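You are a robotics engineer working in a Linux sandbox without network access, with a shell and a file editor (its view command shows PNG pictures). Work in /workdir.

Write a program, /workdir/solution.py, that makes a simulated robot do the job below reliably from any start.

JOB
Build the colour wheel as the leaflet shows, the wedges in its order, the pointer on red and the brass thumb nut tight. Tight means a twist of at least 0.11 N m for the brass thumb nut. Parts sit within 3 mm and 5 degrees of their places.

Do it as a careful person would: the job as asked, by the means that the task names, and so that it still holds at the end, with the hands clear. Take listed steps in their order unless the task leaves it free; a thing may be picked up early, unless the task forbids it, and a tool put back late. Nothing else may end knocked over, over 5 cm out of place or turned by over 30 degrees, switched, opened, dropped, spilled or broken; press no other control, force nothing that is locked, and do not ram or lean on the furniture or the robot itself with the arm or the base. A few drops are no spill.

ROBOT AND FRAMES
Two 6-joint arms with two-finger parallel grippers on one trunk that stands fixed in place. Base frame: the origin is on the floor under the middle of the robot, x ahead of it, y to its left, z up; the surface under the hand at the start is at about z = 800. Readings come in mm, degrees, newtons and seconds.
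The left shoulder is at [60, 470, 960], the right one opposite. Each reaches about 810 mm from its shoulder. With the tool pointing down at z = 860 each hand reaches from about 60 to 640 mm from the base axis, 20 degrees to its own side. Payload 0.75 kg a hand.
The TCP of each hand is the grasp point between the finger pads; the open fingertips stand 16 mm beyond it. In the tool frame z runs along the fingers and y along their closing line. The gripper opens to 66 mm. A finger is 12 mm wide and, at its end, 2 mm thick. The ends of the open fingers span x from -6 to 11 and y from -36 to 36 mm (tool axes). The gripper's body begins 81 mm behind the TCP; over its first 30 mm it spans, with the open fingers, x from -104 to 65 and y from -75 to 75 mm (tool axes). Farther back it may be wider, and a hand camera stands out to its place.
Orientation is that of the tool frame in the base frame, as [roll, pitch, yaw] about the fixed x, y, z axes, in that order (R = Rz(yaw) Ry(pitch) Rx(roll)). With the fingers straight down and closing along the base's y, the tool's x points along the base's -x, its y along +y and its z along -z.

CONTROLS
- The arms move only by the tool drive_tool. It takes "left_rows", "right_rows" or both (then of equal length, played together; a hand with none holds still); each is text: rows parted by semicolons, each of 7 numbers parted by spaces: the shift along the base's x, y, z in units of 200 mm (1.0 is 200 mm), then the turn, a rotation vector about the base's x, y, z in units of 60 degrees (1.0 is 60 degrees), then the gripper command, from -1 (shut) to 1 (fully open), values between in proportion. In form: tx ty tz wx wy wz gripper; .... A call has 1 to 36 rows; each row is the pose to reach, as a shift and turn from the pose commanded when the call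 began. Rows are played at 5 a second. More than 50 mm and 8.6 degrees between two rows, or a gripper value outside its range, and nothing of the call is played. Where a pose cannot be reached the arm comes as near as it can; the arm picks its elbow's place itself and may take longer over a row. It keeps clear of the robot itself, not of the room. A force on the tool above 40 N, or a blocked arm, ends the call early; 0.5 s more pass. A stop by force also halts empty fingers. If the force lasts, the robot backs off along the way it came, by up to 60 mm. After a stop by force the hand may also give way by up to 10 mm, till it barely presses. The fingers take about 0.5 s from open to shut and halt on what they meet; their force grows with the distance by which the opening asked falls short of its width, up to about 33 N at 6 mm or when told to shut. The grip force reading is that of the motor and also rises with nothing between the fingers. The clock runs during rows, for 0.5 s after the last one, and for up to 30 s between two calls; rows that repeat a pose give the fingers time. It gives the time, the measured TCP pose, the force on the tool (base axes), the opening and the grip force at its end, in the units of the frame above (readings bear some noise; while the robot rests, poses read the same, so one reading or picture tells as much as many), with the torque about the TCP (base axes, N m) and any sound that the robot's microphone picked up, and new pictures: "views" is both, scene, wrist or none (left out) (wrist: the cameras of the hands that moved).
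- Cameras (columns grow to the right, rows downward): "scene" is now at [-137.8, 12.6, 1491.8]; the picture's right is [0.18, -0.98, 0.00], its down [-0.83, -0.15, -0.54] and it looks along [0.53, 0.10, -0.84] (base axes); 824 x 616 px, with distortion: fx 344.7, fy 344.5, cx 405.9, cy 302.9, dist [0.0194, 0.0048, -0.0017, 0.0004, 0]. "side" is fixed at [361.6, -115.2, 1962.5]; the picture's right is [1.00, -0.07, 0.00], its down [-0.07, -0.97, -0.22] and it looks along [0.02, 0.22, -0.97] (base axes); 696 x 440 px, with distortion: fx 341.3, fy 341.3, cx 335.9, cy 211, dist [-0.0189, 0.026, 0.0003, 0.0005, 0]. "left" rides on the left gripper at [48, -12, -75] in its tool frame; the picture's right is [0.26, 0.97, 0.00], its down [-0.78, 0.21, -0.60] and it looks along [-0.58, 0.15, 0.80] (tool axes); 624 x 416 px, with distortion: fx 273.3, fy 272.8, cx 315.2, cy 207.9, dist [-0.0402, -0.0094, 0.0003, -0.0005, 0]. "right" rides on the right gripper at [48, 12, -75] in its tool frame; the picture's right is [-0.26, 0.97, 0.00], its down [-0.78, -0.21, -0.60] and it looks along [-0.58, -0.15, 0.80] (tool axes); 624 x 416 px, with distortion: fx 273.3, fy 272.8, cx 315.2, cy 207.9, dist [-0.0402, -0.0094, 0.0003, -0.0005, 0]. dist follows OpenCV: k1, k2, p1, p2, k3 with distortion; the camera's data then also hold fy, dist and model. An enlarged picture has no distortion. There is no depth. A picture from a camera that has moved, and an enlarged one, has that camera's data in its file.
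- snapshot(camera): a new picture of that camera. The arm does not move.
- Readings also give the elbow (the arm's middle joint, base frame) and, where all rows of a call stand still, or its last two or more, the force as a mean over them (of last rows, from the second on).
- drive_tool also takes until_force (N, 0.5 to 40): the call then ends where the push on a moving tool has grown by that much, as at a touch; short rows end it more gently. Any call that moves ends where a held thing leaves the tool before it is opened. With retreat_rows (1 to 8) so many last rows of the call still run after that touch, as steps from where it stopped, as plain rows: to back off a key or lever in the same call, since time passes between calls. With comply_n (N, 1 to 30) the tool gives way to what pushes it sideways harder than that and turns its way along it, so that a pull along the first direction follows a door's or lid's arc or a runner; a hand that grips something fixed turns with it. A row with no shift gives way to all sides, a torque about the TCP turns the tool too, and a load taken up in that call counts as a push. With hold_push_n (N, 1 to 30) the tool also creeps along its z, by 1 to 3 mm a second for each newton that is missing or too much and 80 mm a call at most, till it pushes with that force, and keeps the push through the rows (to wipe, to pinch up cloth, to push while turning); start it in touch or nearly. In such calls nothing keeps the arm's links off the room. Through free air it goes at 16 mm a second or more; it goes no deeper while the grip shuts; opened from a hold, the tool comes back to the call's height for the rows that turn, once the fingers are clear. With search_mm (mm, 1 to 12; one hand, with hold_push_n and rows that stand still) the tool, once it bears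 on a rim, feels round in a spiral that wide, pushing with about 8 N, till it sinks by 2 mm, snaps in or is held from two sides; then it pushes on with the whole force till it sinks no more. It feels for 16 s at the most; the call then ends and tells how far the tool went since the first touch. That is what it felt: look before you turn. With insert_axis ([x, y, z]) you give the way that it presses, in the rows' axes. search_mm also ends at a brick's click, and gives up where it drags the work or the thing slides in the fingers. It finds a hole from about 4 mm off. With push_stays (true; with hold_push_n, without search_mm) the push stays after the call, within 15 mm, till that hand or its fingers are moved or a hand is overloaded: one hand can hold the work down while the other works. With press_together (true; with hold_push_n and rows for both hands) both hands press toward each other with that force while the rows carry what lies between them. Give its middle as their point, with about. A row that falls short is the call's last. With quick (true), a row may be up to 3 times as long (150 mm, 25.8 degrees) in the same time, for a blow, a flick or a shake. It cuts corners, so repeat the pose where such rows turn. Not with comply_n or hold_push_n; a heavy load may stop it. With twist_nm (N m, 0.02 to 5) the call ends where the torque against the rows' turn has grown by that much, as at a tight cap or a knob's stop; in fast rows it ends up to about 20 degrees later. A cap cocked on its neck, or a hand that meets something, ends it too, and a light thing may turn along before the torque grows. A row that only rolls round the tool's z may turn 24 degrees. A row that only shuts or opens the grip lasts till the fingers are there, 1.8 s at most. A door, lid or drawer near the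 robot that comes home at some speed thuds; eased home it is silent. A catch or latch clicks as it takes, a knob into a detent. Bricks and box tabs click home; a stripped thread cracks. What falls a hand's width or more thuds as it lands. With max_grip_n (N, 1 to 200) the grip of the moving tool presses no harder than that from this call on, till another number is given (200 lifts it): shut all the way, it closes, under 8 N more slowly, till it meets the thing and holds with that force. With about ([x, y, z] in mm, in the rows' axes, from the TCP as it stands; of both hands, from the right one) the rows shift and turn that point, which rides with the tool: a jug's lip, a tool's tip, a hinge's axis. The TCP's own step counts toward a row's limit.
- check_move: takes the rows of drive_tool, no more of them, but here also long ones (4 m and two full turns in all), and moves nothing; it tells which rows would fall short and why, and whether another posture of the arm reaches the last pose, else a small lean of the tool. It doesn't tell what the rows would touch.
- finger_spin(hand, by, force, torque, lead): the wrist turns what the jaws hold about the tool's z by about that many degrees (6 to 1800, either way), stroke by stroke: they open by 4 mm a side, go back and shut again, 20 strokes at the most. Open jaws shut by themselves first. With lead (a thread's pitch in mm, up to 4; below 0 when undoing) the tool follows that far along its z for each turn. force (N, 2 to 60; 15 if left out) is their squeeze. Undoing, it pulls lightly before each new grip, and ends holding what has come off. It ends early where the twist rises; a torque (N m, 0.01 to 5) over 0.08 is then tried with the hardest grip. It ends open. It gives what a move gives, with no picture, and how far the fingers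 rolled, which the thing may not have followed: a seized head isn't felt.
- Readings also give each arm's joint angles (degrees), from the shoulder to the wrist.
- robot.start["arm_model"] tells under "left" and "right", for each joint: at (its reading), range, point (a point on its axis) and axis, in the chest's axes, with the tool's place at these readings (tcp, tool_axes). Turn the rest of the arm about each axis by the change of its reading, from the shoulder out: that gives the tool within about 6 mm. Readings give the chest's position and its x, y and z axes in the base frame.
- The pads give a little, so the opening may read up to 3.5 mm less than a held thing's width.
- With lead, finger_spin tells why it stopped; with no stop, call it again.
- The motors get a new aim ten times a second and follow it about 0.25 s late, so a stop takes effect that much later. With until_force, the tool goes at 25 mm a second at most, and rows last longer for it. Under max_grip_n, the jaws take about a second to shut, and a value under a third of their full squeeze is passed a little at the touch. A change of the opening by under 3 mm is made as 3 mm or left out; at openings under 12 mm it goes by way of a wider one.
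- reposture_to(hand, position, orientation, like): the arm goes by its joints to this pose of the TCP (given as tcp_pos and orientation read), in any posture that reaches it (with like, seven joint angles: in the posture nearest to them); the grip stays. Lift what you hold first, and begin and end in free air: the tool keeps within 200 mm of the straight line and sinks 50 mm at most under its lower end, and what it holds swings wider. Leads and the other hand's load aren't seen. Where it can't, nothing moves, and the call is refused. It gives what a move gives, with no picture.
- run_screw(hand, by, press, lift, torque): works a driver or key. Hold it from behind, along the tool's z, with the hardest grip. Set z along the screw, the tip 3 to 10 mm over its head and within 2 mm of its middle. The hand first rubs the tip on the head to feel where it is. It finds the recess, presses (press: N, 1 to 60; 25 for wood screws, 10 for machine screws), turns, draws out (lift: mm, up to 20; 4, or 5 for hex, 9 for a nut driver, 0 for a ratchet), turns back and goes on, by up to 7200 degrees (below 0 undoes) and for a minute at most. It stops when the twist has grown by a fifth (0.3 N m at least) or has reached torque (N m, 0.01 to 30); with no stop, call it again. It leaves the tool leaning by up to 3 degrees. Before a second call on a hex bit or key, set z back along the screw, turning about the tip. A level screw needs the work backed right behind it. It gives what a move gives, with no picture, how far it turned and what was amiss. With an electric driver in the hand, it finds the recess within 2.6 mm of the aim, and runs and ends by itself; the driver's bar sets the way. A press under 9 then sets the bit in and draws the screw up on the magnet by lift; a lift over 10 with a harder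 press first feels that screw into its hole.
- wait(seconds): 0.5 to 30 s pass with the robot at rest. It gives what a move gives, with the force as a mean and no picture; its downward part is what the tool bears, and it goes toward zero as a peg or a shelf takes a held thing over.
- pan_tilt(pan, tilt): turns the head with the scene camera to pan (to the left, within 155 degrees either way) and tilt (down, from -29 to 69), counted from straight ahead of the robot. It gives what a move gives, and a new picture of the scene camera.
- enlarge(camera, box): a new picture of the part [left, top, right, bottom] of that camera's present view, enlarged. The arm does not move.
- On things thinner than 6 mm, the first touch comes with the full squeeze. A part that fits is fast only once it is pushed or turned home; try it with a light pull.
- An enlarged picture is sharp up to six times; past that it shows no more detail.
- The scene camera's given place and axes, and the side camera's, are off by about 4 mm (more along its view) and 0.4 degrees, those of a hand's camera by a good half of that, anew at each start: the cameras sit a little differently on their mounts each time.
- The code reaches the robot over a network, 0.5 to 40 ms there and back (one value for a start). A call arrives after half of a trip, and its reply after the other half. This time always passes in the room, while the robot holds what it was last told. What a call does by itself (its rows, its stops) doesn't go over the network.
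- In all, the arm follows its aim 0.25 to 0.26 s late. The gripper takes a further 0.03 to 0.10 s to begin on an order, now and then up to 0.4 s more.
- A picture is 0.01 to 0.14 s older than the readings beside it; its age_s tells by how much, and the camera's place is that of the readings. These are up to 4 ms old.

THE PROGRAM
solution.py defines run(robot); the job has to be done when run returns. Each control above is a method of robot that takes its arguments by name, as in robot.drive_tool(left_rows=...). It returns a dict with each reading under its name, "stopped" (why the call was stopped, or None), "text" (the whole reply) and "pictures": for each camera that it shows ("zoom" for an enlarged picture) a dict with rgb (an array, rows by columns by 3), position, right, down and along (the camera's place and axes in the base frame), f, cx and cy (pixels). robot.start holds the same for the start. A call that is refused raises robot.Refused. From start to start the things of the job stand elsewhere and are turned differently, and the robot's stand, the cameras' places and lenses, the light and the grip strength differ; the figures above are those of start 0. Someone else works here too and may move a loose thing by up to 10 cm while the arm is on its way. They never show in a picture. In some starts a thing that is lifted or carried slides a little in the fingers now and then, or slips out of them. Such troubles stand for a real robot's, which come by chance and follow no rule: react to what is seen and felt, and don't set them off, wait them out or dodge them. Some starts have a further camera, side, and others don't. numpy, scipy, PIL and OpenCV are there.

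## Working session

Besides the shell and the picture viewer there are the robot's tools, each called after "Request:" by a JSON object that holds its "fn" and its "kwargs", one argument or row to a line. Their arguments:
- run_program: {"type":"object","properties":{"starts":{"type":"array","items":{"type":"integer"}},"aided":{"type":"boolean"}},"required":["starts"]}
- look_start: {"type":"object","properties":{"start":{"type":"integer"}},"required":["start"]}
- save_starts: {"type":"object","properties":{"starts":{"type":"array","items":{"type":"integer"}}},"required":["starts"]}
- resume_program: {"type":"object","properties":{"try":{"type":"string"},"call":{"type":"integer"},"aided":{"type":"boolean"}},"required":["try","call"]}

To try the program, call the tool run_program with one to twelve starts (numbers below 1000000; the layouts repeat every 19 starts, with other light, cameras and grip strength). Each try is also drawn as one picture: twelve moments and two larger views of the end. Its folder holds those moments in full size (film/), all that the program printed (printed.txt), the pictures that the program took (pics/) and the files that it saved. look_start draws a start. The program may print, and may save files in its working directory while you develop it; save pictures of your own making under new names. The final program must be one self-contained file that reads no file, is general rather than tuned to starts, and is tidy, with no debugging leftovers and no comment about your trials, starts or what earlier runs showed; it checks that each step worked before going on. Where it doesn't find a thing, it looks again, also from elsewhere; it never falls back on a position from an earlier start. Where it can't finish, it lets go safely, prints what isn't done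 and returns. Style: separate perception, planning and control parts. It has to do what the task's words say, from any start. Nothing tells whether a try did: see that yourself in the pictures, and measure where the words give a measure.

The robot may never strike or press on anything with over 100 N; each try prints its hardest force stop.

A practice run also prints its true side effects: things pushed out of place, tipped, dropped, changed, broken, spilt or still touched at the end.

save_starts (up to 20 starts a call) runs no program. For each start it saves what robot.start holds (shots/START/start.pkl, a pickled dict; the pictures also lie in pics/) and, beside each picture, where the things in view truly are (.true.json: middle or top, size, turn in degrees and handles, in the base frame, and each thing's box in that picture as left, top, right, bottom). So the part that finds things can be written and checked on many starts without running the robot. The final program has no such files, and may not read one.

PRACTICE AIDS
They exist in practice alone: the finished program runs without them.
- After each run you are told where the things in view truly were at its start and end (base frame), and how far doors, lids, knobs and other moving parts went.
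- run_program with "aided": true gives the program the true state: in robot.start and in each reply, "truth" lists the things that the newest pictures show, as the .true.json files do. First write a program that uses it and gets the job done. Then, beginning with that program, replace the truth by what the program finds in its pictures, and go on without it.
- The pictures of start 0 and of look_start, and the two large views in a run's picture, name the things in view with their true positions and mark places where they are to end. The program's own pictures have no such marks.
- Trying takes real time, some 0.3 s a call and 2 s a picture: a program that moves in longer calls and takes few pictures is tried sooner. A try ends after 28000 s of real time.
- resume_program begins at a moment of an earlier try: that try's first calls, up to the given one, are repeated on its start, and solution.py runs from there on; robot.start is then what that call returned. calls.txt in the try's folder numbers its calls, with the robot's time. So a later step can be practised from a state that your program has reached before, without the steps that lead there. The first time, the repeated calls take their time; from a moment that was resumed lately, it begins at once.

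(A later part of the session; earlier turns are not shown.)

```bash
cd /workdir; cat > solution.py <<'E'
import numpy as np, cv2, pickle
def sv(n,p): cv2.imwrite(n+'.png',p['rgb'][:,:,::-1]); pickle.dump(p,open(n+'.pkl','wb'))
def run(robot):
    r=robot.pan_tilt(pan=0,tilt=40); print(r['text'])
    p=r['pictures']['scene']; sv('scene',p)
    def proj(p,X):
        d=np.array(X)-p['position']; z=d@p['along']
        return p['cx']+p['f']*(d@p['right'])/z, p['cy']+p['f']*(d@p['down'])/z
    u,v=proj(p,[880,-30,960])
    print(u,v)
    r=robot.enlarge(camera='scene',box=[int(u-110),int(v-80),int(u+110),int(v+85)]); print(r['text']); sv('leaf',r['pictures']['zoom'])
    print({k:(v.shape if k=='rgb' else v) for k,v in r['pictures']['zoom'].items()})
    for i,(du,dv) in enumerate([(-45,-30),(45,-30),(-45,35),(45,35)]):
        r=robot.enlarge(camera='scene',box=[int(u+du-55),int(v+dv-41),int(u+du+55),int(v+dv+41)]); sv('leaf%d'%i,r['pictures']['zoom'])
    u,v=proj(p,[516,-30,820])
    r=robot.enlarge(camera='scene',box=[int(u-60),int(v-45),int(u+60),int(v+45)]); sv('base',r['pictures']['zoom'])
    r=robot.snapshot(camera='right'); print(r['text']); print(r.keys())
    r=robot.enlarge(camera='right',box=[0,0,624,416]); sv('rightall',r['pictures']['zoom'])
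    print({k:(v.shape if k=='rgb' else v) for k,v in r['pictures']['zoom'].items()})
E
```

```text
(no output)
```

Request:
{"fn": "run_program", "kwargs": {
  "starts": [4],
  "aided": true
}}

```text
start 4: the program ran to its end; ended at 2 s after 9 calls; force stops 0; side effects: none; picture: runs/002_start4/film.png
truly, at the start (base frame, mm): colour wheel base middle [516.0, -30.0, 843.0], turned -90.0 degrees; red wedge middle [540.0, -448.0, 816.0], turned 34.0 degrees; orange wedge middle [437.0, 134.0, 820.0], turned -78.0 degrees; yellow wedge middle [639.0, 118.0, 821.0], turned 87.0 degrees; green wedge middle [471.0, -180.0, 820.0], turned 170.0 degrees; teal wedge middle [539.0, 129.0, 820.0], turned 0.0 degrees; blue wedge middle [421.0, -358.0, 820.0], turned 37.0 degrees; purple wedge middle [471.0, 230.0, 820.0], turned -10.0 degrees; pink wedge middle [566.0, -178.0, 820.0], turned 170.0 degrees; grey hub middle [625.0, 358.0, 823.0], turned 41.0 degrees; white pointer middle [629.0, -339.0, 814.0], turned 164.0 degrees; brass thumb nut middle [641.0, 266.0, 812.0], turned -64.0 degrees; colour wheel work board middle [516.0, -30.0, 804.0], turned -90.0 degrees
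truly, at the end (base frame, mm): colour wheel base middle [516.0, -30.0, 843.0], turned -90.0 degrees; red wedge middle [540.0, -448.0, 816.0], turned 34.0 degrees; orange wedge middle [437.0, 134.0, 820.0], turned -78.0 degrees; yellow wedge middle [639.0, 118.0, 821.0], turned 87.0 degrees; green wedge middle [471.0, -180.0, 820.0], turned 170.0 degrees; teal wedge middle [539.0, 129.0, 820.0], turned 0.0 degrees; blue wedge middle [421.0, -358.0, 820.0], turned 37.0 degrees; purple wedge middle [471.0, 230.0, 820.0], turned -10.0 degrees; pink wedge middle [566.0, -178.0, 820.0], turned 170.0 degrees; grey hub middle [625.0, 358.0, 823.0], turned 41.0 degrees; white pointer middle [629.0, -339.0, 814.0], turned 164.0 degrees; brass thumb nut middle [641.0, 266.0, 812.0], turned -64.0 degrees; colour wheel work board middle [516.0, -30.0, 804.0], turned -90.0 degrees
clock: 1.2
left_tcp_pos: [321.5, 724.5, 1066.8]
left_orientation: [-178.6, -1.5, -179.9]
left_ft_force: [1.2, 0.5, 1.0]
left_torque: [-0.01, 0.1, 0.01]
left_finger_gap: 66.0
left_grip_force: 0.0
left_joint angles: [-44.2, 2.4, 0.0, 85.8, -0.1, 93.8, -44.1]
left_elbow: [112.1, 520.0, 1257.2]
right_tcp_pos: [315.8, -160.2, 1069.7]
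right_orientation: [-179.6, -0.2, -179.8]
right_ft_force: [3.7, 4.4, 4.0]
right_torque: [-0.18, 0.26, 0.0]
right_finger_gap: 66.0
right_grip_force: 0.1
right_joint angles: [50.5, 8.7, 0.0, 77.1, 0.0, 94.6, 50.2]
right_elbow: [125.9, -389.9, 1248.0]
chest position: [-0.1, -0.1, 959.7]
chest axes: [[1.0, 0.0, 0.0], [0.0, 1.0, 0.0], [0.0, 0.0, 1.0]]
head pan, tilt: [0.1, 40.1]
417.25630338258856 222.46033136371727
3.73 times; it has an f, cx and cy of its own
{'position': array([-1.2110e+02,  1.0000e-01,  1.5153e+03]), 'right': array([ 0.001, -1.   ,  0.   ]), 'down': array([-6.443e-01, -6.000e-04, -7.648e-01]), 'along': array([ 7.648e-01,  7.000e-04, -6.443e-01]), 'f': 1530.1, 'cx': 370.8, 'cy': 597.6, 'age_s': 0.036, 'rgb': (613, 824, 3)}
taken
dict_keys(['stopped', 'text', 'taken', 'truth', 'pictures'])
{'position': array([ 268.4, -147.2, 1144.2]), 'right': array([ 0.2534,  0.9674, -0.0074]), 'down': array([ 0.7782, -0.1993,  0.5955]), 'along': array([ 0.5745, -0.1567, -0.8033]), 'f': 215.1, 'cx': 317.5, 'cy': 207.7, 'age_s': 0.035, 'rgb': (414, 624, 3)}
```

```bash
cd /workdir; ls -R runs/002_start4; ls; cat runs/002_start4/calls.txt
```

```text
runs/002_start4:
base.pkl
base.png
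calls.txt
film
film.png
leaf.pkl
leaf.png
leaf0.pkl
leaf0.png
leaf1.pkl
leaf1.png
leaf2.pkl
leaf2.png
leaf3.pkl
leaf3.png
pics
printed.txt
rightall.pkl
rightall.png
scene.pkl
scene.png
solution.py

runs/002_start4/film:
00_0s.png
01_0s.png
02_0s.png
03_1s.png
04_1s.png
05_1s.png
06_1s.png
07_1s.png
08_1s.png
09_2s.png
10_2s.png
11_2s.png

runs/002_start4/pics:
000_left.json
000_left.png
000_right.json
000_right.png
000_scene.json
000_scene.png
000_side.json
000_side.png
001_scene.json
001_scene.png
002_zoom.json
002_zoom.png
003_zoom.json
003_zoom.png
004_zoom.json
004_zoom.png
005_zoom.json
005_zoom.png
006_zoom.json
006_zoom.png
007_zoom.json
007_zoom.png
008_right.json
008_right.png
009_zoom.json
009_zoom.png
pics
runs
shots
solution.py
start0
v
1 1.2 s pan_tilt
2 1.3 s enlarge
3 1.3 s enlarge
4 1.4 s enlarge
5 1.4 s enlarge
6 1.5 s enlarge
7 1.5 s enlarge
8 1.5 s snapshot
9 1.6 s enlarge
```

View /workdir/runs/002_start4/leaf.png

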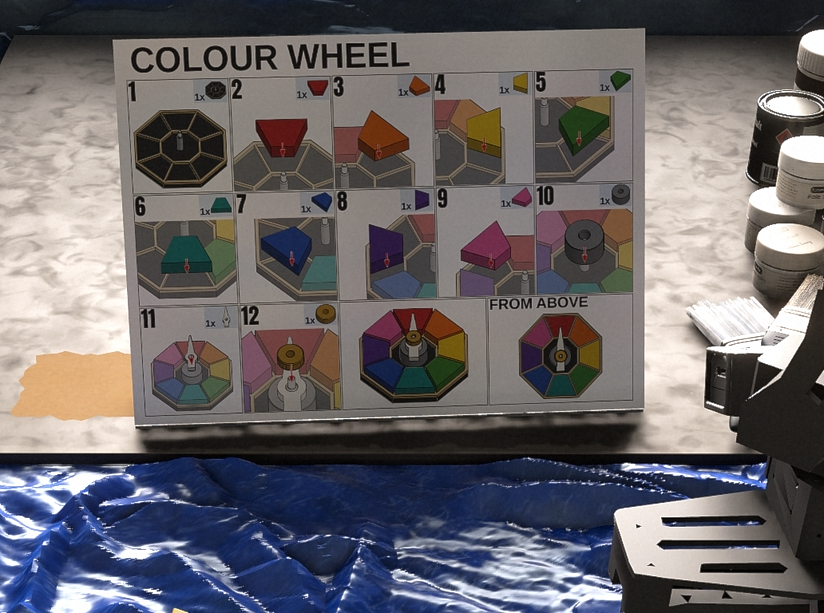

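View /workdir/runs/002_start4/leaf3.png

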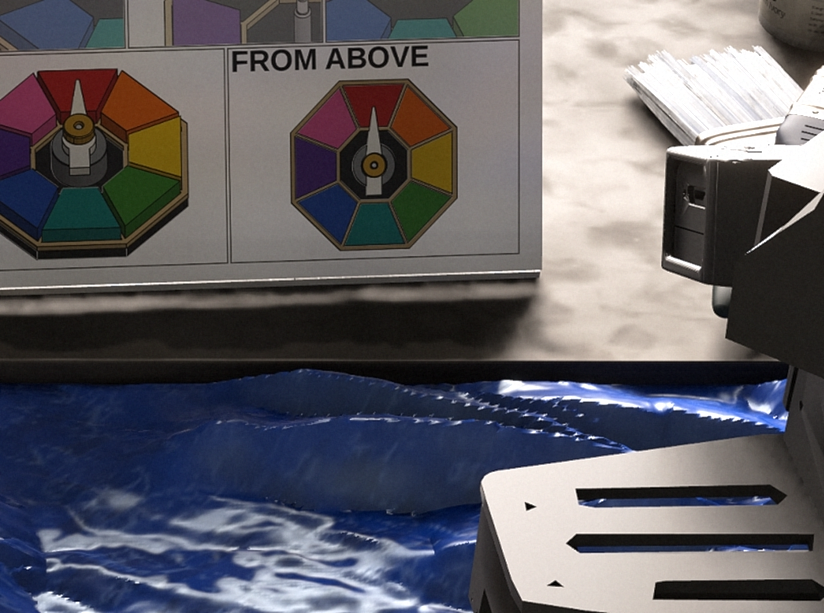

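View /workdir/runs/002_start4/base.png

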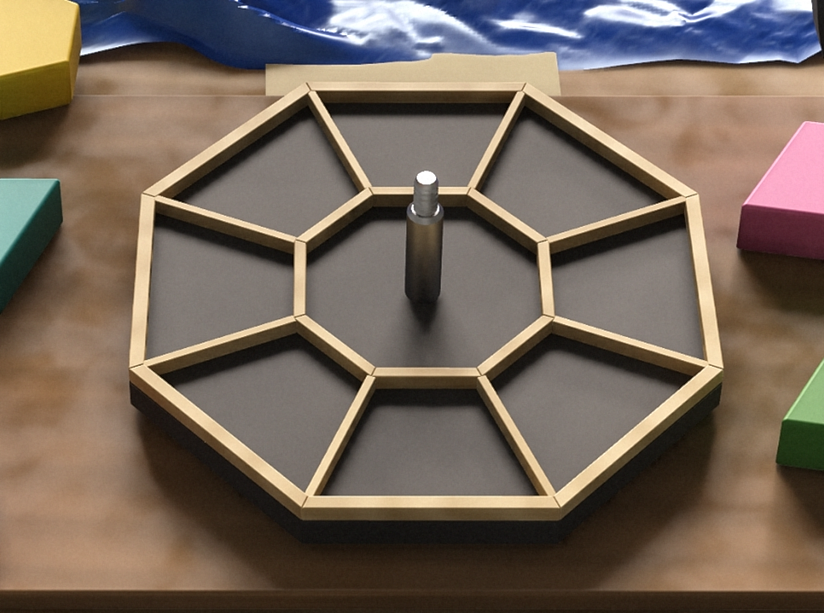

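View /workdir/runs/002_start4/film.png

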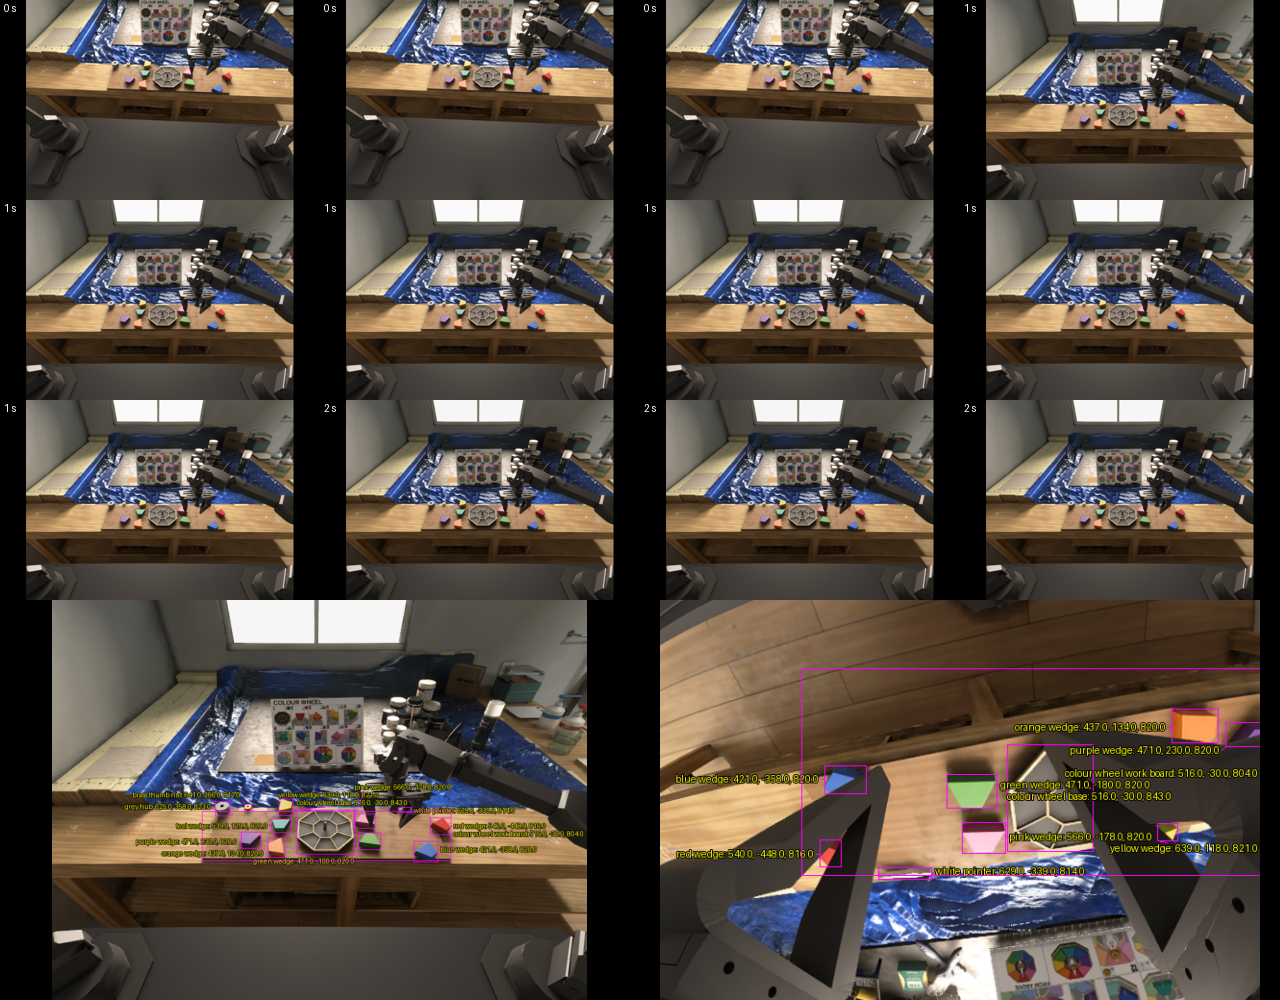

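```bash
mkdir -p /workdir/dev; cd /workdir/dev; cat > x0.py <<'E'
import numpy as np, cv2, pickle, time
from scipy.spatial.transform import Rotation as Rot
np.set_printoptions(precision=2,suppress=True,linewidth=200)
def RR(rpy): return Rot.from_euler('xyz',rpy,degrees=True).as_matrix()
def down(yaw=0,lean=0,leandir=0):
    R=Rot.from_euler('z',yaw,degrees=True).as_matrix()@np.diag([-1.,1,-1])
    a=np.radians(leandir)
    return Rot.from_rotvec(np.radians(lean)*np.array([np.sin(a),-np.cos(a),0])).as_matrix()@R
class X:
    def __init__(s,robot):
        s.robot=robot; s.r=dict(robot.start); s.log=[]; s.grip={'left':1,'right':1}; s.cmd={h:s.pose(h) for h in s.grip}; s.n=0
    def pose(s,h): return np.array(s.r[h+'_tcp_pos'],float),RR(s.r[h+'_orientation'])
    def call(s,name,**k):
        r=getattr(s.robot,name)(**k); s.n+=1
        if 'clock' in r: s.r=r
        s.log.append(dict(name=name,k=k,r={a:b for a,b in r.items() if a!='pictures'},cmd=dict(s.cmd)))
        return r
    def rows(s,h,p,R,grip,step,n=None,hold=0):
        p0,R0=s.cmd[h]; d=np.array(p)-p0; w=Rot.from_matrix(R@R0.T).as_rotvec()*180/np.pi
        n=n or int(max(1,np.ceil(np.linalg.norm(d)/step),np.ceil(np.linalg.norm(w)/8)))
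        if grip is not None: s.grip[h]=grip
        s.cmd[h]=(np.array(p,float),R)
        return ';'.join(' '.join('%.5f'%v for v in [*(d*min(1,(i+1)/n)/200),*(w*min(1,(i+1)/n)/60),s.grip[h]]) for i in range(n+hold))
    def go(s,h,p,R=None,grip=None,step=40,hold=0,show=True,**k):
        R=s.cmd[h][1] if R is None else R
        r=s.call('drive_tool',**{h+'_rows':s.rows(h,p,R,grip,step,hold=hold)},**k)
        if show: s.show(h)
        return r
    def show(s,h):
        p,R=s.pose(h); r=s.r
        print(s.n,'t',r['clock'],h,'cmd',s.cmd[h][0],'err',p-s.cmd[h][0],Rot.from_matrix(R@s.cmd[h][1].T).as_rotvec()*180/np.pi,'F',r[h+'_ft_force'],r[h+'_torque'],'gap',r[h+'_finger_gap'],r[h+'_grip_force'],'q',r[h+'_joint angles'],r['stopped'] or '')
    def park(s):
        a=s.rows('left',[260,520,1090],down(),1,40,n=14); b=s.rows('right',[260,-520,1090],down(),1,40,n=14)
        s.call('drive_tool',left_rows=a,right_rows=b); s.show('left'); s.show('right')
    def save(s,n,p):
        cv2.imwrite(n+'.png',p['rgb'][:,:,::-1]); q={k:v for k,v in p.items() if k!='rgb'}; q['r']={a:b for a,b in s.r.items() if a!='pictures'}; q['cmd']=dict(s.cmd); pickle.dump(q,open(n+'.pkl','wb'))
    def zoom(s,cam,box,n):
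        r=s.call('enlarge',camera=cam,box=[int(b) for b in box]); p=r['pictures']['zoom']; p['truth']=r.get('truth'); s.save(n,p); return p
    def snap(s,cam,n):
        r=s.call('snapshot',camera=cam); p=r['pictures'][cam]; p['truth']=r.get('truth'); s.save(n,p); return p
    def done(s): pickle.dump(s.log,open('log.pkl','wb'))
def proj(p,X):
    d=np.array(X)-p['position']; z=d@p['along']
    return p['cx']+p['f']*(d@p['right'])/z, p['cy']+p['f']*(d@p['down'])/z
def truth(r): 
    t=r['truth']; t=t['things'] if isinstance(t,dict) else t
    return {a['name']:a for a in t}
E
cat > e1.py <<'E'
def run(robot):
    x=X(robot); T=truth(robot.start); print(robot.start['truth'])
    x.park()
    r=x.call('pan_tilt',pan=0,tilt=50); sc=r['pictures']['scene']; x.save('scene',sc); T.update(truth(r))
    for n in ['colour wheel base','white pointer','brass thumb nut','grey hub','red wedge']:
        u,v=proj(sc,T[n]['centre']); x.zoom('scene',[u-68,v-51,u+69,v+52],'s_'+n.split()[-1])
    B=np.array(T['colour wheel base']['centre'])
    def look(h,n,c,yaw,dist,lean=0,box=[156,104,468,312]):
        R=down(yaw,lean,yaw+180)
        al=R@np.array([-0.58,-0.15 if h=='right' else .15,0.80])
        p=np.array(c)-al*dist
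        print(x.call('check_move',**{h+'_rows':X.rows(x,h,x.cmd[h][0],x.cmd[h][1],None,40)})['text'])
        x.go(h,p,R,hold=2); x.snap(h,n+'_full'); x.zoom(h,box,n)
    h='right'
    x.go(h,[330,-200,1000])
    look(h,'b1',B-[0,0,20],30,130,box=[100,60,524,342])
    look(h,'b2',B-[0,0,20],90,130,box=[100,60,524,342])
    look(h,'b3',B-[0,0,20],45,130,lean=30,box=[100,60,524,342])
    x.go(h,[380,-200,960],down())
    P=T['white pointer']['centre']
    look(h,'p1',P,20,50); look(h,'p2',P,110,50)
    P=T['red wedge']['centre']
    look(h,'w1',P,0,50); look(h,'w2',P,90,50)
    x.go(h,[260,-520,1090],down())
    h='left'
    x.go(h,[330,400,1000])
    P=T['brass thumb nut']['centre']
    look(h,'n1',P,0,40,box=[234,156,390,260]); look(h,'n2',P,-90,40,box=[234,156,390,260]); look(h,'n3',P,0,50,lean=35,box=[234,156,390,260])
    x.go(h,[400,400,960],down())
    P=T['grey hub']['centre']
    look(h,'h1',P,0,50); look(h,'h2',P,0,50,lean=35)
    x.go(h,[330,400,1000],down())
    x.snap(h,'open'); x.go(h,[330,400,1000],grip=0,hold=3); x.snap(h,'half');x.go(h,[330,400,1000],grip=-1,hold=3); x.snap(h,'shut')
    x.done()
E
cat x0.py e1.py > ../solution.py
```

```text
(no output)
```

Request:
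{"fn": "run_program", "kwargs": {
  "starts": [6],
  "aided": true
}}

```text
start 6: the program ran to its end; ended at 52 s after 66 calls; force stops 0; side effects: none; picture: runs/003_start6/film.png
truly, at the start (base frame, mm): colour wheel base middle [366.0, 20.0, 843.0], turned -90.0 degrees; red wedge middle [334.0, -206.0, 820.0], turned -90.0 degrees; orange wedge middle [283.0, 168.0, 820.0], turned -100.0 degrees; yellow wedge middle [354.0, 302.0, 820.0], turned -8.0 degrees; green wedge middle [289.0, -130.0, 820.0], turned 166.0 degrees; teal wedge middle [418.0, 175.0, 820.0], turned 0.0 degrees; blue wedge middle [302.0, -307.0, 820.0], turned -5.0 degrees; purple wedge middle [274.0, 308.0, 820.0], turned -18.0 degrees; pink wedge middle [416.0, -128.0, 820.0], turned 170.0 degrees; grey hub middle [439.0, 411.0, 823.0], turned -25.0 degrees; white pointer middle [446.0, -237.0, 814.0], turned 28.0 degrees; brass thumb nut middle [327.0, 405.0, 817.0], turned 81.0 degrees; colour wheel work board middle [366.0, 20.0, 804.0], turned -90.0 degrees
truly, at the end (base frame, mm): colour wheel base middle [366.0, 20.0, 843.0], turned -90.0 degrees; red wedge middle [330.0, -201.0, 820.0], turned -102.0 degrees; orange wedge middle [283.0, 168.0, 820.0], turned -100.0 degrees; yellow wedge middle [354.0, 302.0, 820.0], turned -8.0 degrees; green wedge middle [289.0, -130.0, 820.0], turned 166.0 degrees; teal wedge middle [418.0, 175.0, 820.0], turned 0.0 degrees; blue wedge middle [302.0, -307.0, 820.0], turned -5.0 degrees; purple wedge middle [274.0, 308.0, 820.0], turned -18.0 degrees; pink wedge middle [416.0, -128.0, 820.0], turned 170.0 degrees; grey hub middle [439.0, 411.0, 823.0], turned -25.0 degrees; white pointer middle [446.0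, -237.0, 814.0], turned 28.0 degrees; brass thumb nut middle [327.0, 405.0, 817.0], turned 81.0 degrees; colour wheel work board middle [366.0, 20.0, 804.0], turned -90.0 degrees
 56.8, -131.2] 
every row is in reach
31 t 24.8 right cmd [ 305.  -198.5  860. ] err [ -2.4 -49.  -12.2] [ -6.17 -14.67  24.1 ] F [-0.6, -2.1, -5.1] [0.23, -0.03, 0.03] gap 66.1 0.1 q [50.9, 5.6, 0.0, 129.6, -22.1, 39.3, 43.1] 
every row is in reach
35 t 28.3 right cmd [ 326.5 -235.   860. ] err [ -4.1 -45.8  -5.3] [15.72 -4.39 24.07] F [-8.6, -3.5, 0.5] [-0.01, -0.21, -0.05] gap 66.1 0.1 q [27.3, 3.3, 0.0, 131.0, 22.1, 39.3, -103.4] 
38 t 31.3 right cmd [ 260. -520. 1090.] err [ -0.4 -40.7  -9.7] [ -4.66 -15.53  24.75] F [-4.5, 2.9, -6.9] [-0.09, -0.16, 0.02] gap 66.1 0.0 q [-31.0, -36.3, 0.0, 119.6, 7.2, 82.4, -56.0] 
39 t 32.8 left cmd [ 330.  400. 1000.] err [-5.7  1.5  8.2] [-0.9 -0.2 -0. ] F [-2.9, 1.2, 1.8] [0.0, 0.26, -0.02] gap 66.1 0.1 q [13.9, -15.5, 0.0, 116.5, 0.9, 78.7, 13.7] 
every row is in reach
41 t 34.6 left cmd [303.8 399.  849. ] err [-0.7  2.5  5.9] [-0.8 -0.6 -0.1] F [2.4, 0.1, 6.0] [0.11, 0.26, -0.06] gap 66.1 0.0 q [15.3, -4.7, 0.0, 138.9, 0.9, 45.0, 14.4] 
every row is in reach
45 t 38.0 left cmd [321.  428.2 849. ] err [-5.1  0.8  3.7] [-0.5   1.3  -0.01] F [-9.6, 0.4, -1.3] [-0.04, -0.27, 0.06] gap 66.1 0.1 q [8.6, -2.1, 0.0, 136.4, 0.9, 46.9, -82.0] 
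every row is in reach
49 t 41.5 left cmd [326.19 397.5  866.4 ] err [-5.89  1.9   3.9 ] [-0.49 -0.1   0.04] F [-11.1, 1.7, 0.7] [-0.02, -0.3, 0.01] gap 66.1 0.0 q [10.5, 18.2, 0.0, 111.6, 6.4, 84.7, 7.7] 
52 t 43.1 left cmd [400. 400. 960.] err [-7.2  0.5 -8.4] [-0.5   2.5   0.11] F [-0.1, 0.5, -6.1] [0.0, 0.27, 0.01] gap 66.1 0.1 q [11.2, 1.6, 0.0, 109.3, 1.0, 71.5, 11.0] 
every row is in reach
54 t 44.7 left cmd [410.  403.5 863. ] err [-0.5  0.2  5.7] [-0.8 -0.3  0.1] F [1.9, -0.2, 5.9] [0.09, 0.26, 0.0] gap 66.1 0.0 q [10.3, 10.1, 0.0, 115.8, 1.0, 53.6, 9.8] 
every row is in reach
58 t 46.7 left cmd [438.19 403.5  872.4 ] err [-5.59  1.8   2.2 ] [-0.16  0.1   0.21] F [-15.3, 1.0, 0.6] [0.06, -0.3, -0.03] gap 66.1 0.0 q [7.5, 35.4, 0.0, 80.7, 4.6, 98.7, 6.8] 
61 t 48.3 left cmd [ 330.  400. 1000.] err [-0.7  3.6 -1.8] [-0.7   1.1   0.11] F [9.2, -1.6, 3.5] [-0.01, 0.21, 0.01] gap 66.1 0.1 q [13.2, -13.4, 0.0, 116.5, 1.0, 77.9, 13.0] 
63 t 49.9 left cmd [ 330.  400. 1000.] err [-2.3  3.8 -1.6] [-0.4  0.9  0. ] F [8.3, -1.1, -0.1] [-0.05, -0.01, -0.02] gap 32.9 0.0 q [13.4, -13.8, 0.0, 116.8, 0.6, 77.8, 13.3] 
65 t 51.5 left cmd [ 330.  400. 1000.] err [-2.5  3.9 -1.6] [-0.4  0.9  0. ] F [7.7, -3.1, 1.7] [0.1, 0.19, 0.03] gap 0.0 20.9 q [13.4, -13.8, 0.0, 116.9, 0.6, 77.8, 13.3]
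```

```bash
cd /workdir/runs/003_start6; cut -c1-330 printed.txt | head -30; cd /workdir; cat > dev/mont.py <<'E'
import sys,cv2,numpy as np
out=sys.argv[1]; cols=int(sys.argv[2]); w=int(sys.argv[3]); ims=[]
for f in sys.argv[4:]:
    im=cv2.imread(f)
    if im is None: print('missing',f); continue
    im=cv2.resize(im,(w,int(im.shape[0]*w/im.shape[1])),interpolation=cv2.INTER_AREA); cv2.putText(im,f.split('/')[-1][:-4],(4,16),0,.5,(0,255,255),1); ims.append(im)
h=max(i.shape[0] for i in ims); ims=[np.pad(i,((0,h-i.shape[0]),(0,0),(0,0))) for i in ims]
while len(ims)%cols: ims.append(ims[0]*0)
cv2.imwrite(out,np.vstack([np.hstack(ims[i:i+cols]) for i in range(0,len(ims),cols)]))
E
R=runs/003_start6; python3 dev/mont.py v/m.png 3 624 $R/{b1_full,b2_full,b3,p1,p2,w1,n1,n3,h2}.png
```

```text
[{'name': 'colour wheel base', 'centre': [366.0, 20.0, 843.0], 'size': [192.0, 192.0, 68.0], 'yaw': -90.0, 'tilt': 0, 'foot_top_z': [809.0, 877.0]}, {'name': 'red wedge', 'centre': [334.0, -206.0, 820.0], 'size': [47.0, 70.0, 22.0], 'yaw': -90.0, 'tilt': 0, 'foot_top_z': [809.0, 831.0]}, {'name': 'orange wedge', 'centre': [283.0
1 t 3.5 left cmd [ 260.  520. 1090.] err [-2.3  1.7  4.4] [-0.9  0.3 -0.1] F [6.2, 1.2, 5.3] [0.03, 0.13, 0.04] gap 66.1 0.0 q [-15.4, -28.5, 0.0, 110.5, 0.7, 98.6, -15.4] 
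1 t 3.5 right cmd [ 260. -520. 1090.] err [ 1.7 -0.2  2.1] [ 1.5   1.   -0.21] F [1.0, 1.2, -6.9] [-0.15, -0.17, -0.04] gap 66.1 0.0 q [-15.1, -27.3, 0.0, 110.1, 1.2, 98.7, -14.8] 
8 t 7.3 right cmd [ 330. -200. 1000.] err [-0.9 -5.9  5.2] [ 0.5 -0.  -0.2] F [-7.4, -8.3, -3.5] [-0.14, 0.24, 0.02] gap 66.1 0.1 q [44.3, 4.0, 0.0, 95.7, 0.4, 80.0, 44.4] 
every row is in reach
10 t 9.4 right cmd [290.95  -0.81 927.  ] err [-1.05 -5.09  2.6 ] [ 0.48  0.16 -0.4 ] F [-8.3, -16.2, -3.7] [0.19, -0.02, -0.05] gap 66.1 0.0 q [63.5, 34.8, 0.0, 63.5, 0.4, 81.5, 33.8] 
every row is in reach
14 t 12.1 right cmd [346.5 -55.4 927. ] err [ -3.7  -0.4 -12.4] [-1.5   2.6  -0.23] F [4.0, 6.1, -3.1] [0.22, -0.08, -0.06] gap 66.1 0.1 q [55.1, 34.0, 0.0, 67.8, 1.3, 80.9, -34.9] 
every row is in reach
18 t 13.8 right cmd [342.81  24.39 950.77] err [  0.39 -45.69 -10.57] [16.22 -5.24 23.64] F [-6.5, -11.6, -1.0] [0.19, -0.09, 0.0] gap 66.1 0.1 q [57.3, 59.2, 0.0, 17.0, 1.5, 118.0, -12.2] 
21 t 16.0 right cmd [ 380. -200.  960.] err [ -1.4 -41.8 -16.7] [ -5.98 -13.86  24.81] F [9.1, 9.0, 0.0] [-0.07, 0.19, -0.08] gap 66.1 0.1 q [41.6, 4.5, 0.0, 108.8, -14.0, 58.3, 23.1] 
every row is in reach
23 t 17.5 right cmd [ 416.18 -239.87  854.  ] err [  1.22 -42.43  -2.1 ] [  0.51 -16.4   24.1 ] F [2.0, 2.5, 5.0] [-0.18, 0.2, -0.02] gap 66.1 0.0 q [29.9, 12.4, 0.0, 118.5, -7.9, 33.7, -8.4] 
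every row is in reach
27 t 21.0 right cmd [ 448.87 -266.82  854.  ] err [ -4.77 -43.88  -7.4 ] [16.92  1.53 23.9 ] F [-12.0, -2.1, 1.5] [0.08, -0.23, -0.13] gap 66.1 0.0 q [14.5, 22.9, 0.0, 102.9, 20.2, 56.8, -131.2] 
every row is in reach
31 t 24.8 right cmd [ 305.  -198.5  860. ] err [ -2.4 -49.  -12.2] [ -6.17 -14.67  24.1 ] F [-0.6, -2.1, -5.1] [0.23, -0.03, 0.03] gap 66.1 0.1 q [50.9, 5.6, 0.0, 129.6, -22.1, 39.3, 43.1] 
every row is in reach
35 t 28.3 right cmd [ 326.5 -235.   860. ] err [ -4.1 -45.8  -5.3] [15.72 -4.39 24.07] F [-8.6, -3.5, 0.5] [-0.01, -0.21, -0.05] gap 66.1 0.1 q [27.3, 3.3, 0.0, 131.0, 22.1, 39.3, -103.4] 
38 t 31.3 right cmd [ 260. -520. 1090.] err [ -0.4 -40.7  -9.7] [ -4.66 -15.53  24.75] F [-4.5, 2.9, -6.9] [-0.09, -0.16, 0.02] gap 66.1 0.0 q [-31.0, -36.3, 0.0, 119.6, 7.2, 82.4, -56.0] 
39 t 32.8 left cmd [ 330.  400. 1000.] err [-5.7  1.5  8.2] [-0.9 -0.2 -0. ] F [-2.9, 1.2, 1.8] [0.0, 0.26, -0.02] gap 66.1 0.1 q [13.9, -15.5, 0.0, 116.5, 0.9, 78.7, 13.7] 
every row is in reach
41 t 34.6 left cmd [303.8 399.  849. ] err [-0.7  2.5  5.9] [-0.8 -0.6 -0.1] F [2.4, 0.1, 6.0] [0.11, 0.26, -0.06] gap 66.1 0.0 q [15.3, -4.7, 0.0, 138.9, 0.9, 45.0, 14.4] 
every row is in reach
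45 t 38.0 left cmd [321.  428.2 849. ] err [-5.1  0.8  3.7] [-0.5   1.3  -0.01] F [-9.6, 0.4, -1.3] [-0.04, -0.27, 0.06] gap 66.1 0.1 q [8.6, -2.1, 0.0, 136.4, 0.9, 46.9, -82.0] 
every row is in reach
49 t 41.5 left cmd [326.19 397.5  866.4 ] err [-5.89  1.9   3.9 ] [-0.49 -0.1   0.04] F [-11.1, 1.7, 0.7] [-0.02, -0.3, 0.01] gap 66.1 0.0 q [10.5, 18.2, 0.0, 111.6, 6.4, 84.7, 7.7] 
52 t 43.1 left cmd [400. 400. 960.] err [-7.2  0.5 -8.4] [-0.5   2.5   0.11] F [-0.1, 0.5, -6.1] [0.0, 0.27, 0.01] gap 66.1 0.1 q [11.2, 1.6, 0.0, 109.3, 1.0, 71.5, 11.0] 
every row is in reach
54 t 44.7 left cmd [410.  403.5 863. ] err [-0.5  0.2  5.7] [-0.8 -0.3  0.1] F [1.9, -0.2, 5.9] [0.09, 0.26, 0.0] gap 66.1 0.0 q [10.3, 10.1, 0.0, 115.8, 1.0, 53.6, 9.8] 
```

View /workdir/v/m.png

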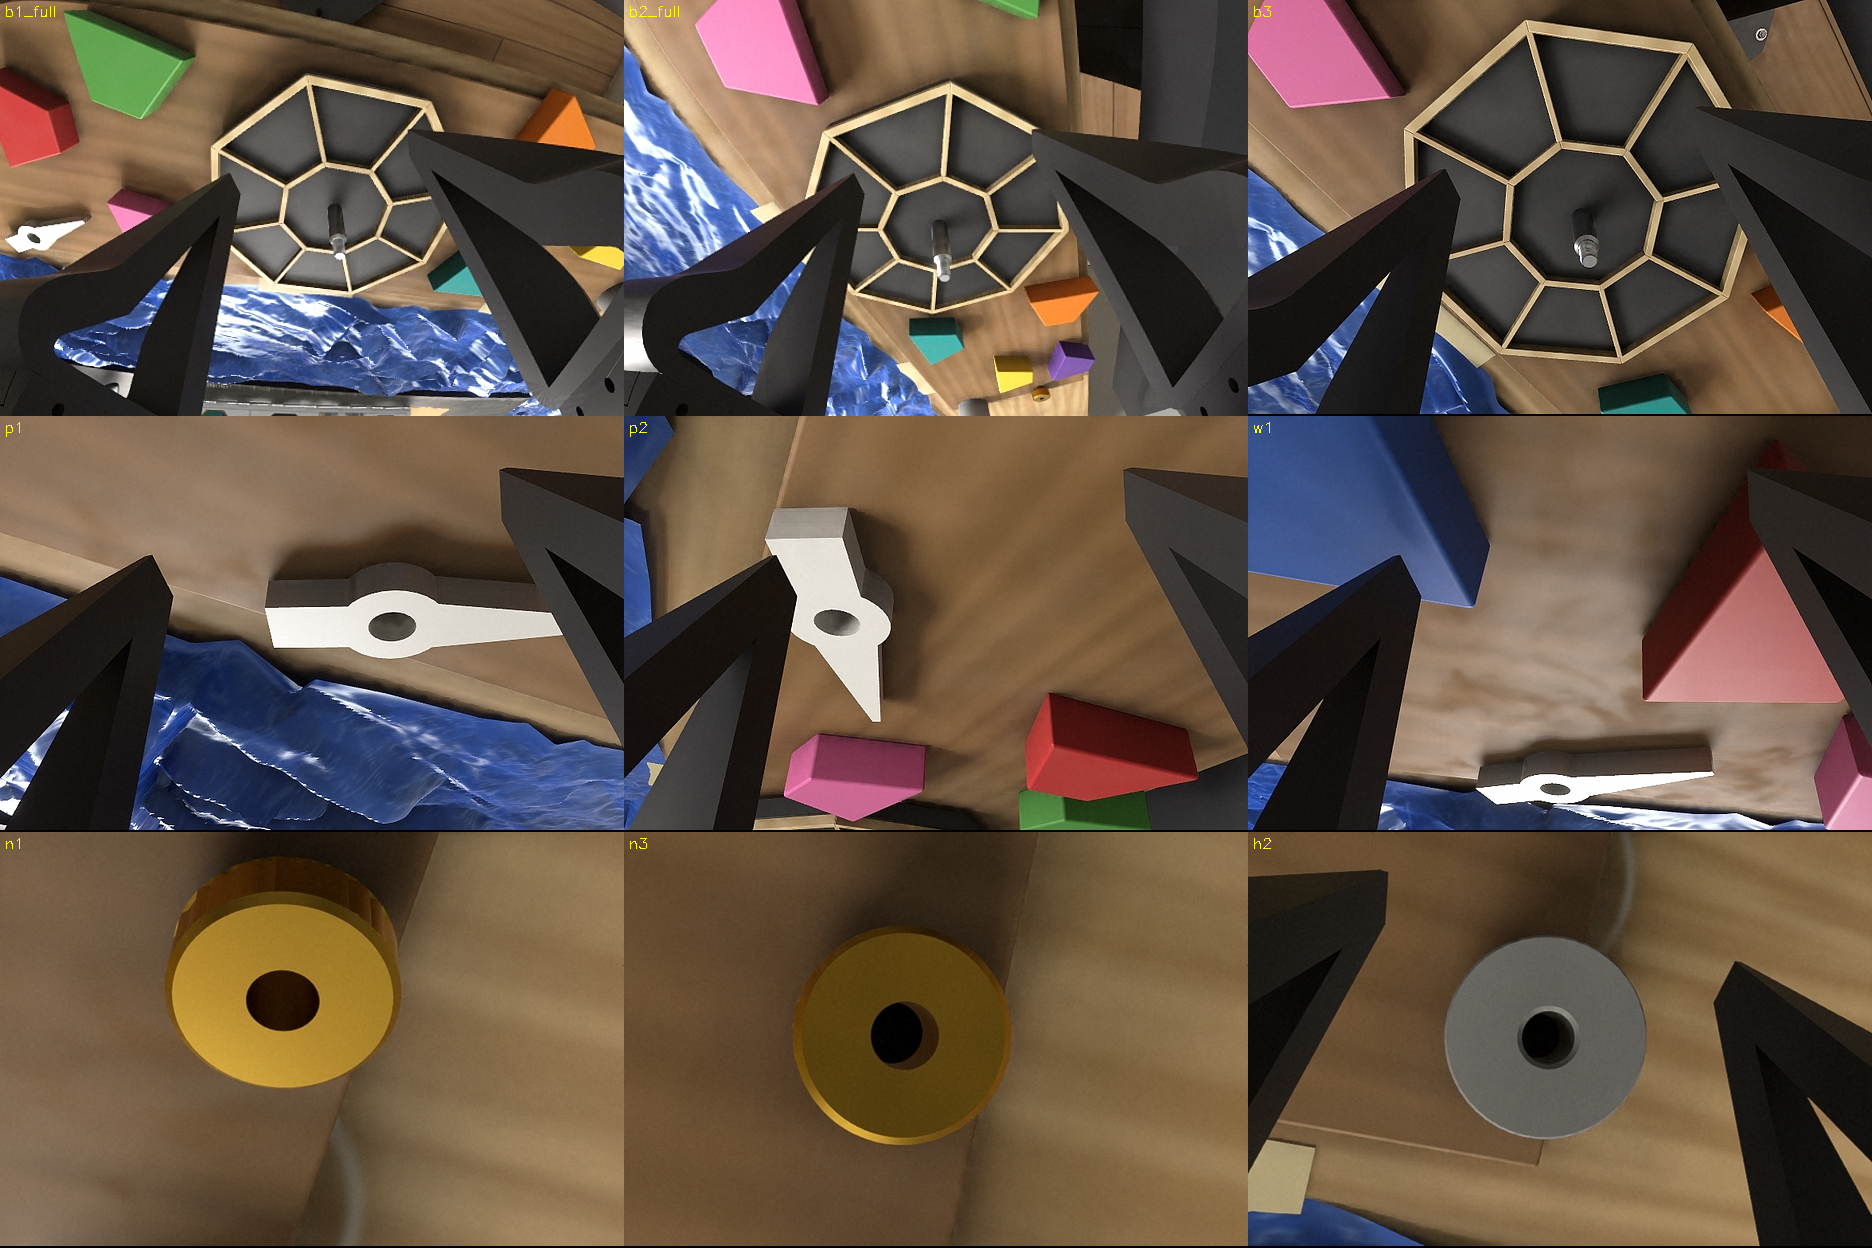

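```bash
cd /workdir/runs/003_start6; python3 -c "
import pickle
L=pickle.load(open('log.pkl','rb'))
for i in (9,17): print(L[i]['r']['text'][:900]); print(L[i]['r'].keys()); print()
print(L[8]['r'])
for n in ['b1','b3','n1','s_base','p1']:
    p=pickle.load(open(n+'.pkl','rb')); print(n,{k:v for k,v in p.items() if k not in('r','truth','cmd')})
" | cut -c1-700; cd /workdir;  R=runs/003_start6; python3 dev/mont.py v/m.png 2 824 $R/{s_base,s_nut,s_pointer,b2}.png; python3 dev/mont.py v/m2.png 3 624 $R/{open,half,shut}.png
```

```text
clock: 9.4
left_tcp_pos: [256.7, 522.0, 1093.8]
left_orientation: [-178.9, -0.4, -180.0]
left_ft_force: [4.1, 2.5, 3.8]
left_mean force: [4.52, 1.77, 3.29]
left_torque: [0.04, 0.1, -0.03]
left_finger_gap: 66.1
left_grip_force: 0.1
left_joint angles: [-15.7, -28.6, 0.0, 110.6, 0.9, 98.6, -15.6]
left_elbow: [-27.9, 445.0, 1251.8]
right_tcp_pos: [289.9, -5.9, 929.6]
right_orientation: [179.5, 0.1, -150.4]
right_ft_force: [-8.3, -16.2, -3.7]
right_mean force: [-7.61, -15.0, -2.88]
right_torque: [0.19, -0.02, -0.05]
right_finger_gap: 66.1
right_grip_force: 0.0
right_joint angles: [63.5, 34.8, 0.0, 63.5, 0.4, 81.5, 33.8]
right_elbow: [157.9, -273.1, 1171.8]
right joints allow a turn about the tool's z of: [140.0, -200.0]
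chest position: [-0.1, 0.1, 960.0]
chest axes: [[1.0, 0.0, 0.0], [0.0, 1.0, 0.0], [0.0, 0.0, 1.0]]
head pan, tilt: [0.0, 49.9]
dict_keys(['stopped', 'text', 'clock', 'left_tcp_pos', 'left_orientation', 'left_ft_force', 'left_mean force', 'left_torque', 'left_finger_gap', 'left_grip_force', 'left_joint angles', 'left_elbow', 'right_tcp_pos', 'right_orientation', 'right_ft_force', 'right_mean force', 'right_torque', 'right_finger_gap', 'right_grip_force', 'right_joint angles', 'right_elbow', "right joints allow a turn about the tool's z of", 'chest position', 'chest axes', 'head pan, tilt', 'truth'])

clock: 13.8
left_tcp_pos: [256.5, 521.8, 1093.5]
left_orientation: [-178.9, -0.4, -180.0]
left_ft_force: [3.4, 1.5, 2.1]
left_torque: [0.02, 0.06, 0.01]
left_finger_gap: 66.1
left_grip_force: 0.0
left_joint angles: [-15.7, -28.6, 0.0, 110.7, 0.9, 98.6, -15.6]
left_elbow: [-27.9, 445.0, 1251.8]
right_tcp_pos: [343.2, -21.3, 940.2]
right_orientation: [175.5, -13.6, -109.5]
right_ft_force: [-6.5, -11.6, -1.0]
right_torque: [0.19, -0.09, 0.0]
right_finger_gap: 66.1
right_grip_force: 0.1
right_joint angles: [57.3, 59.2, 0.0, 17.0, 1.5, 118.0, -12.2]
right_elbow: [216.0, -228.2, 1062.0]
right hand out of reach, approached as far as the arm can: row 4 (row 4: the arm is stretched; short by 9.0 mm and 6.0 degrees)
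right joints allow a turn about the tool's z of: [180.0, -160.0]
chest position: [-0.1, 0.1, 960.0]
chest axes: [[1.0, 0.0, 0.0], [0.0, 1.0, 0.0], [0.0, 0.0, 1.0]]
head pan, tilt: [0.0
dict_keys(['stopped', 'text', 'clock', 'left_tcp_pos', 'left_orientation', 'left_ft_force', 'left_torque', 'left_finger_gap', 'left_grip_force', 'left_joint angles', 'left_elbow', 'right_tcp_pos', 'right_orientation', 'right_ft_force', 'right_torque', 'right_finger_gap', 'right_grip_force', 'right_joint angles', 'right_elbow', 'right hand out of reach, approached as far as the arm can', "right joints allow a turn about the tool's z of", 'chest position', 'chest axes', 'head pan, tilt', 'truth'])

{'stopped': None, 'text': 'every row is in reach', 'every row is in reach': '', 'truth': [{'name': 'colour wheel base', 'centre': [366.0, 20.0, 843.0], 'size': [192.0, 192.0, 68.0], 'yaw': -90.0, 'tilt': 0, 'foot_top_z': [809.0, 877.0]}, {'name': 'red wedge', 'centre': [334.0, -206.0, 820.0], 'size': [47.0, 70.0, 22.0], 'yaw': -90.0, 'tilt': 0, 'foot_top_z': [809.0, 831.0]}, {'name': 'orange wedge', 'centre': [283.0, 168.0, 820.0], 'size': [47.0, 70.0, 22.0], 'yaw': -100.0, 'tilt': 0, 'foot_top_z': [809.0, 831.0]}, {'name': 'yellow wedge', 'centre': [354.0, 302.0, 820.0], 'size': [47.0, 70.0, 22.0], 'yaw': -8.0, 'tilt': 0, 'foot_top_z': [809.0, 831.0]}, {'name': 'green wedge', 'centre': [289
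b1 {'position': array([ 242.4,  -18.7, 1003.9]), 'right': array([-0.255 ,  0.9669,  0.0062]), 'down': array([0.7764, 0.2008, 0.5974]), 'along': array([ 0.5764,  0.157 , -0.802 ]), 'f': 381.3, 'cx': 316.5, 'cy': 217.6, 'age_s': 0.109}
b3 {'position': array([ 327. ,  -45.9, 1024.3]), 'right': array([-0.8195,  0.5729,  0.0115]), 'down': array([0.5339, 0.7561, 0.3786]), 'along': array([ 0.2081,  0.3163, -0.9256]), 'f': 381.3, 'cx': 316.5, 'cy': 217.6, 'age_s': 0.118}
n1 {'position': array([254.5, 390.1, 929.4]), 'right': array([-0.2542,  0.967 , -0.0182]), 'down': array([0.7685, 0.2134, 0.6032]), 'along': array([ 0.5872,  0.1393, -0.7974]), 'f': 1079.7, 'cx': 324.4, 'cy': 206.6, 'age_s': 0.133}
s_base {'position': array([-1.2910e+02,  1.0000e-01,  1.5013e+03]), 'right': array([ 7.e-04, -1.e+00,  0.e+00]), 'down': array([-7.65e-01, -5.00e-04, -6.44e-01]), 'along': array([ 6.44e-01,  4.00e-04, -7.65e-01]), 'f': 2594.4, 'cx': 473.8, 'cy': 165.8, 'age_s': 0.113}
p1 {'position': array([ 355.7, -311.3,  909.7]), 'right': array([-0.4812,  0.8734, -0.0761]), 'down': array([0.505 , 0.3471, 0.7903]), 'along': array([ 0.7166,  0.3418, -0.608 ]), 'f': 530.6, 'cx': 318.2, 'cy': 206.8, 'age_s': 0.134}
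```

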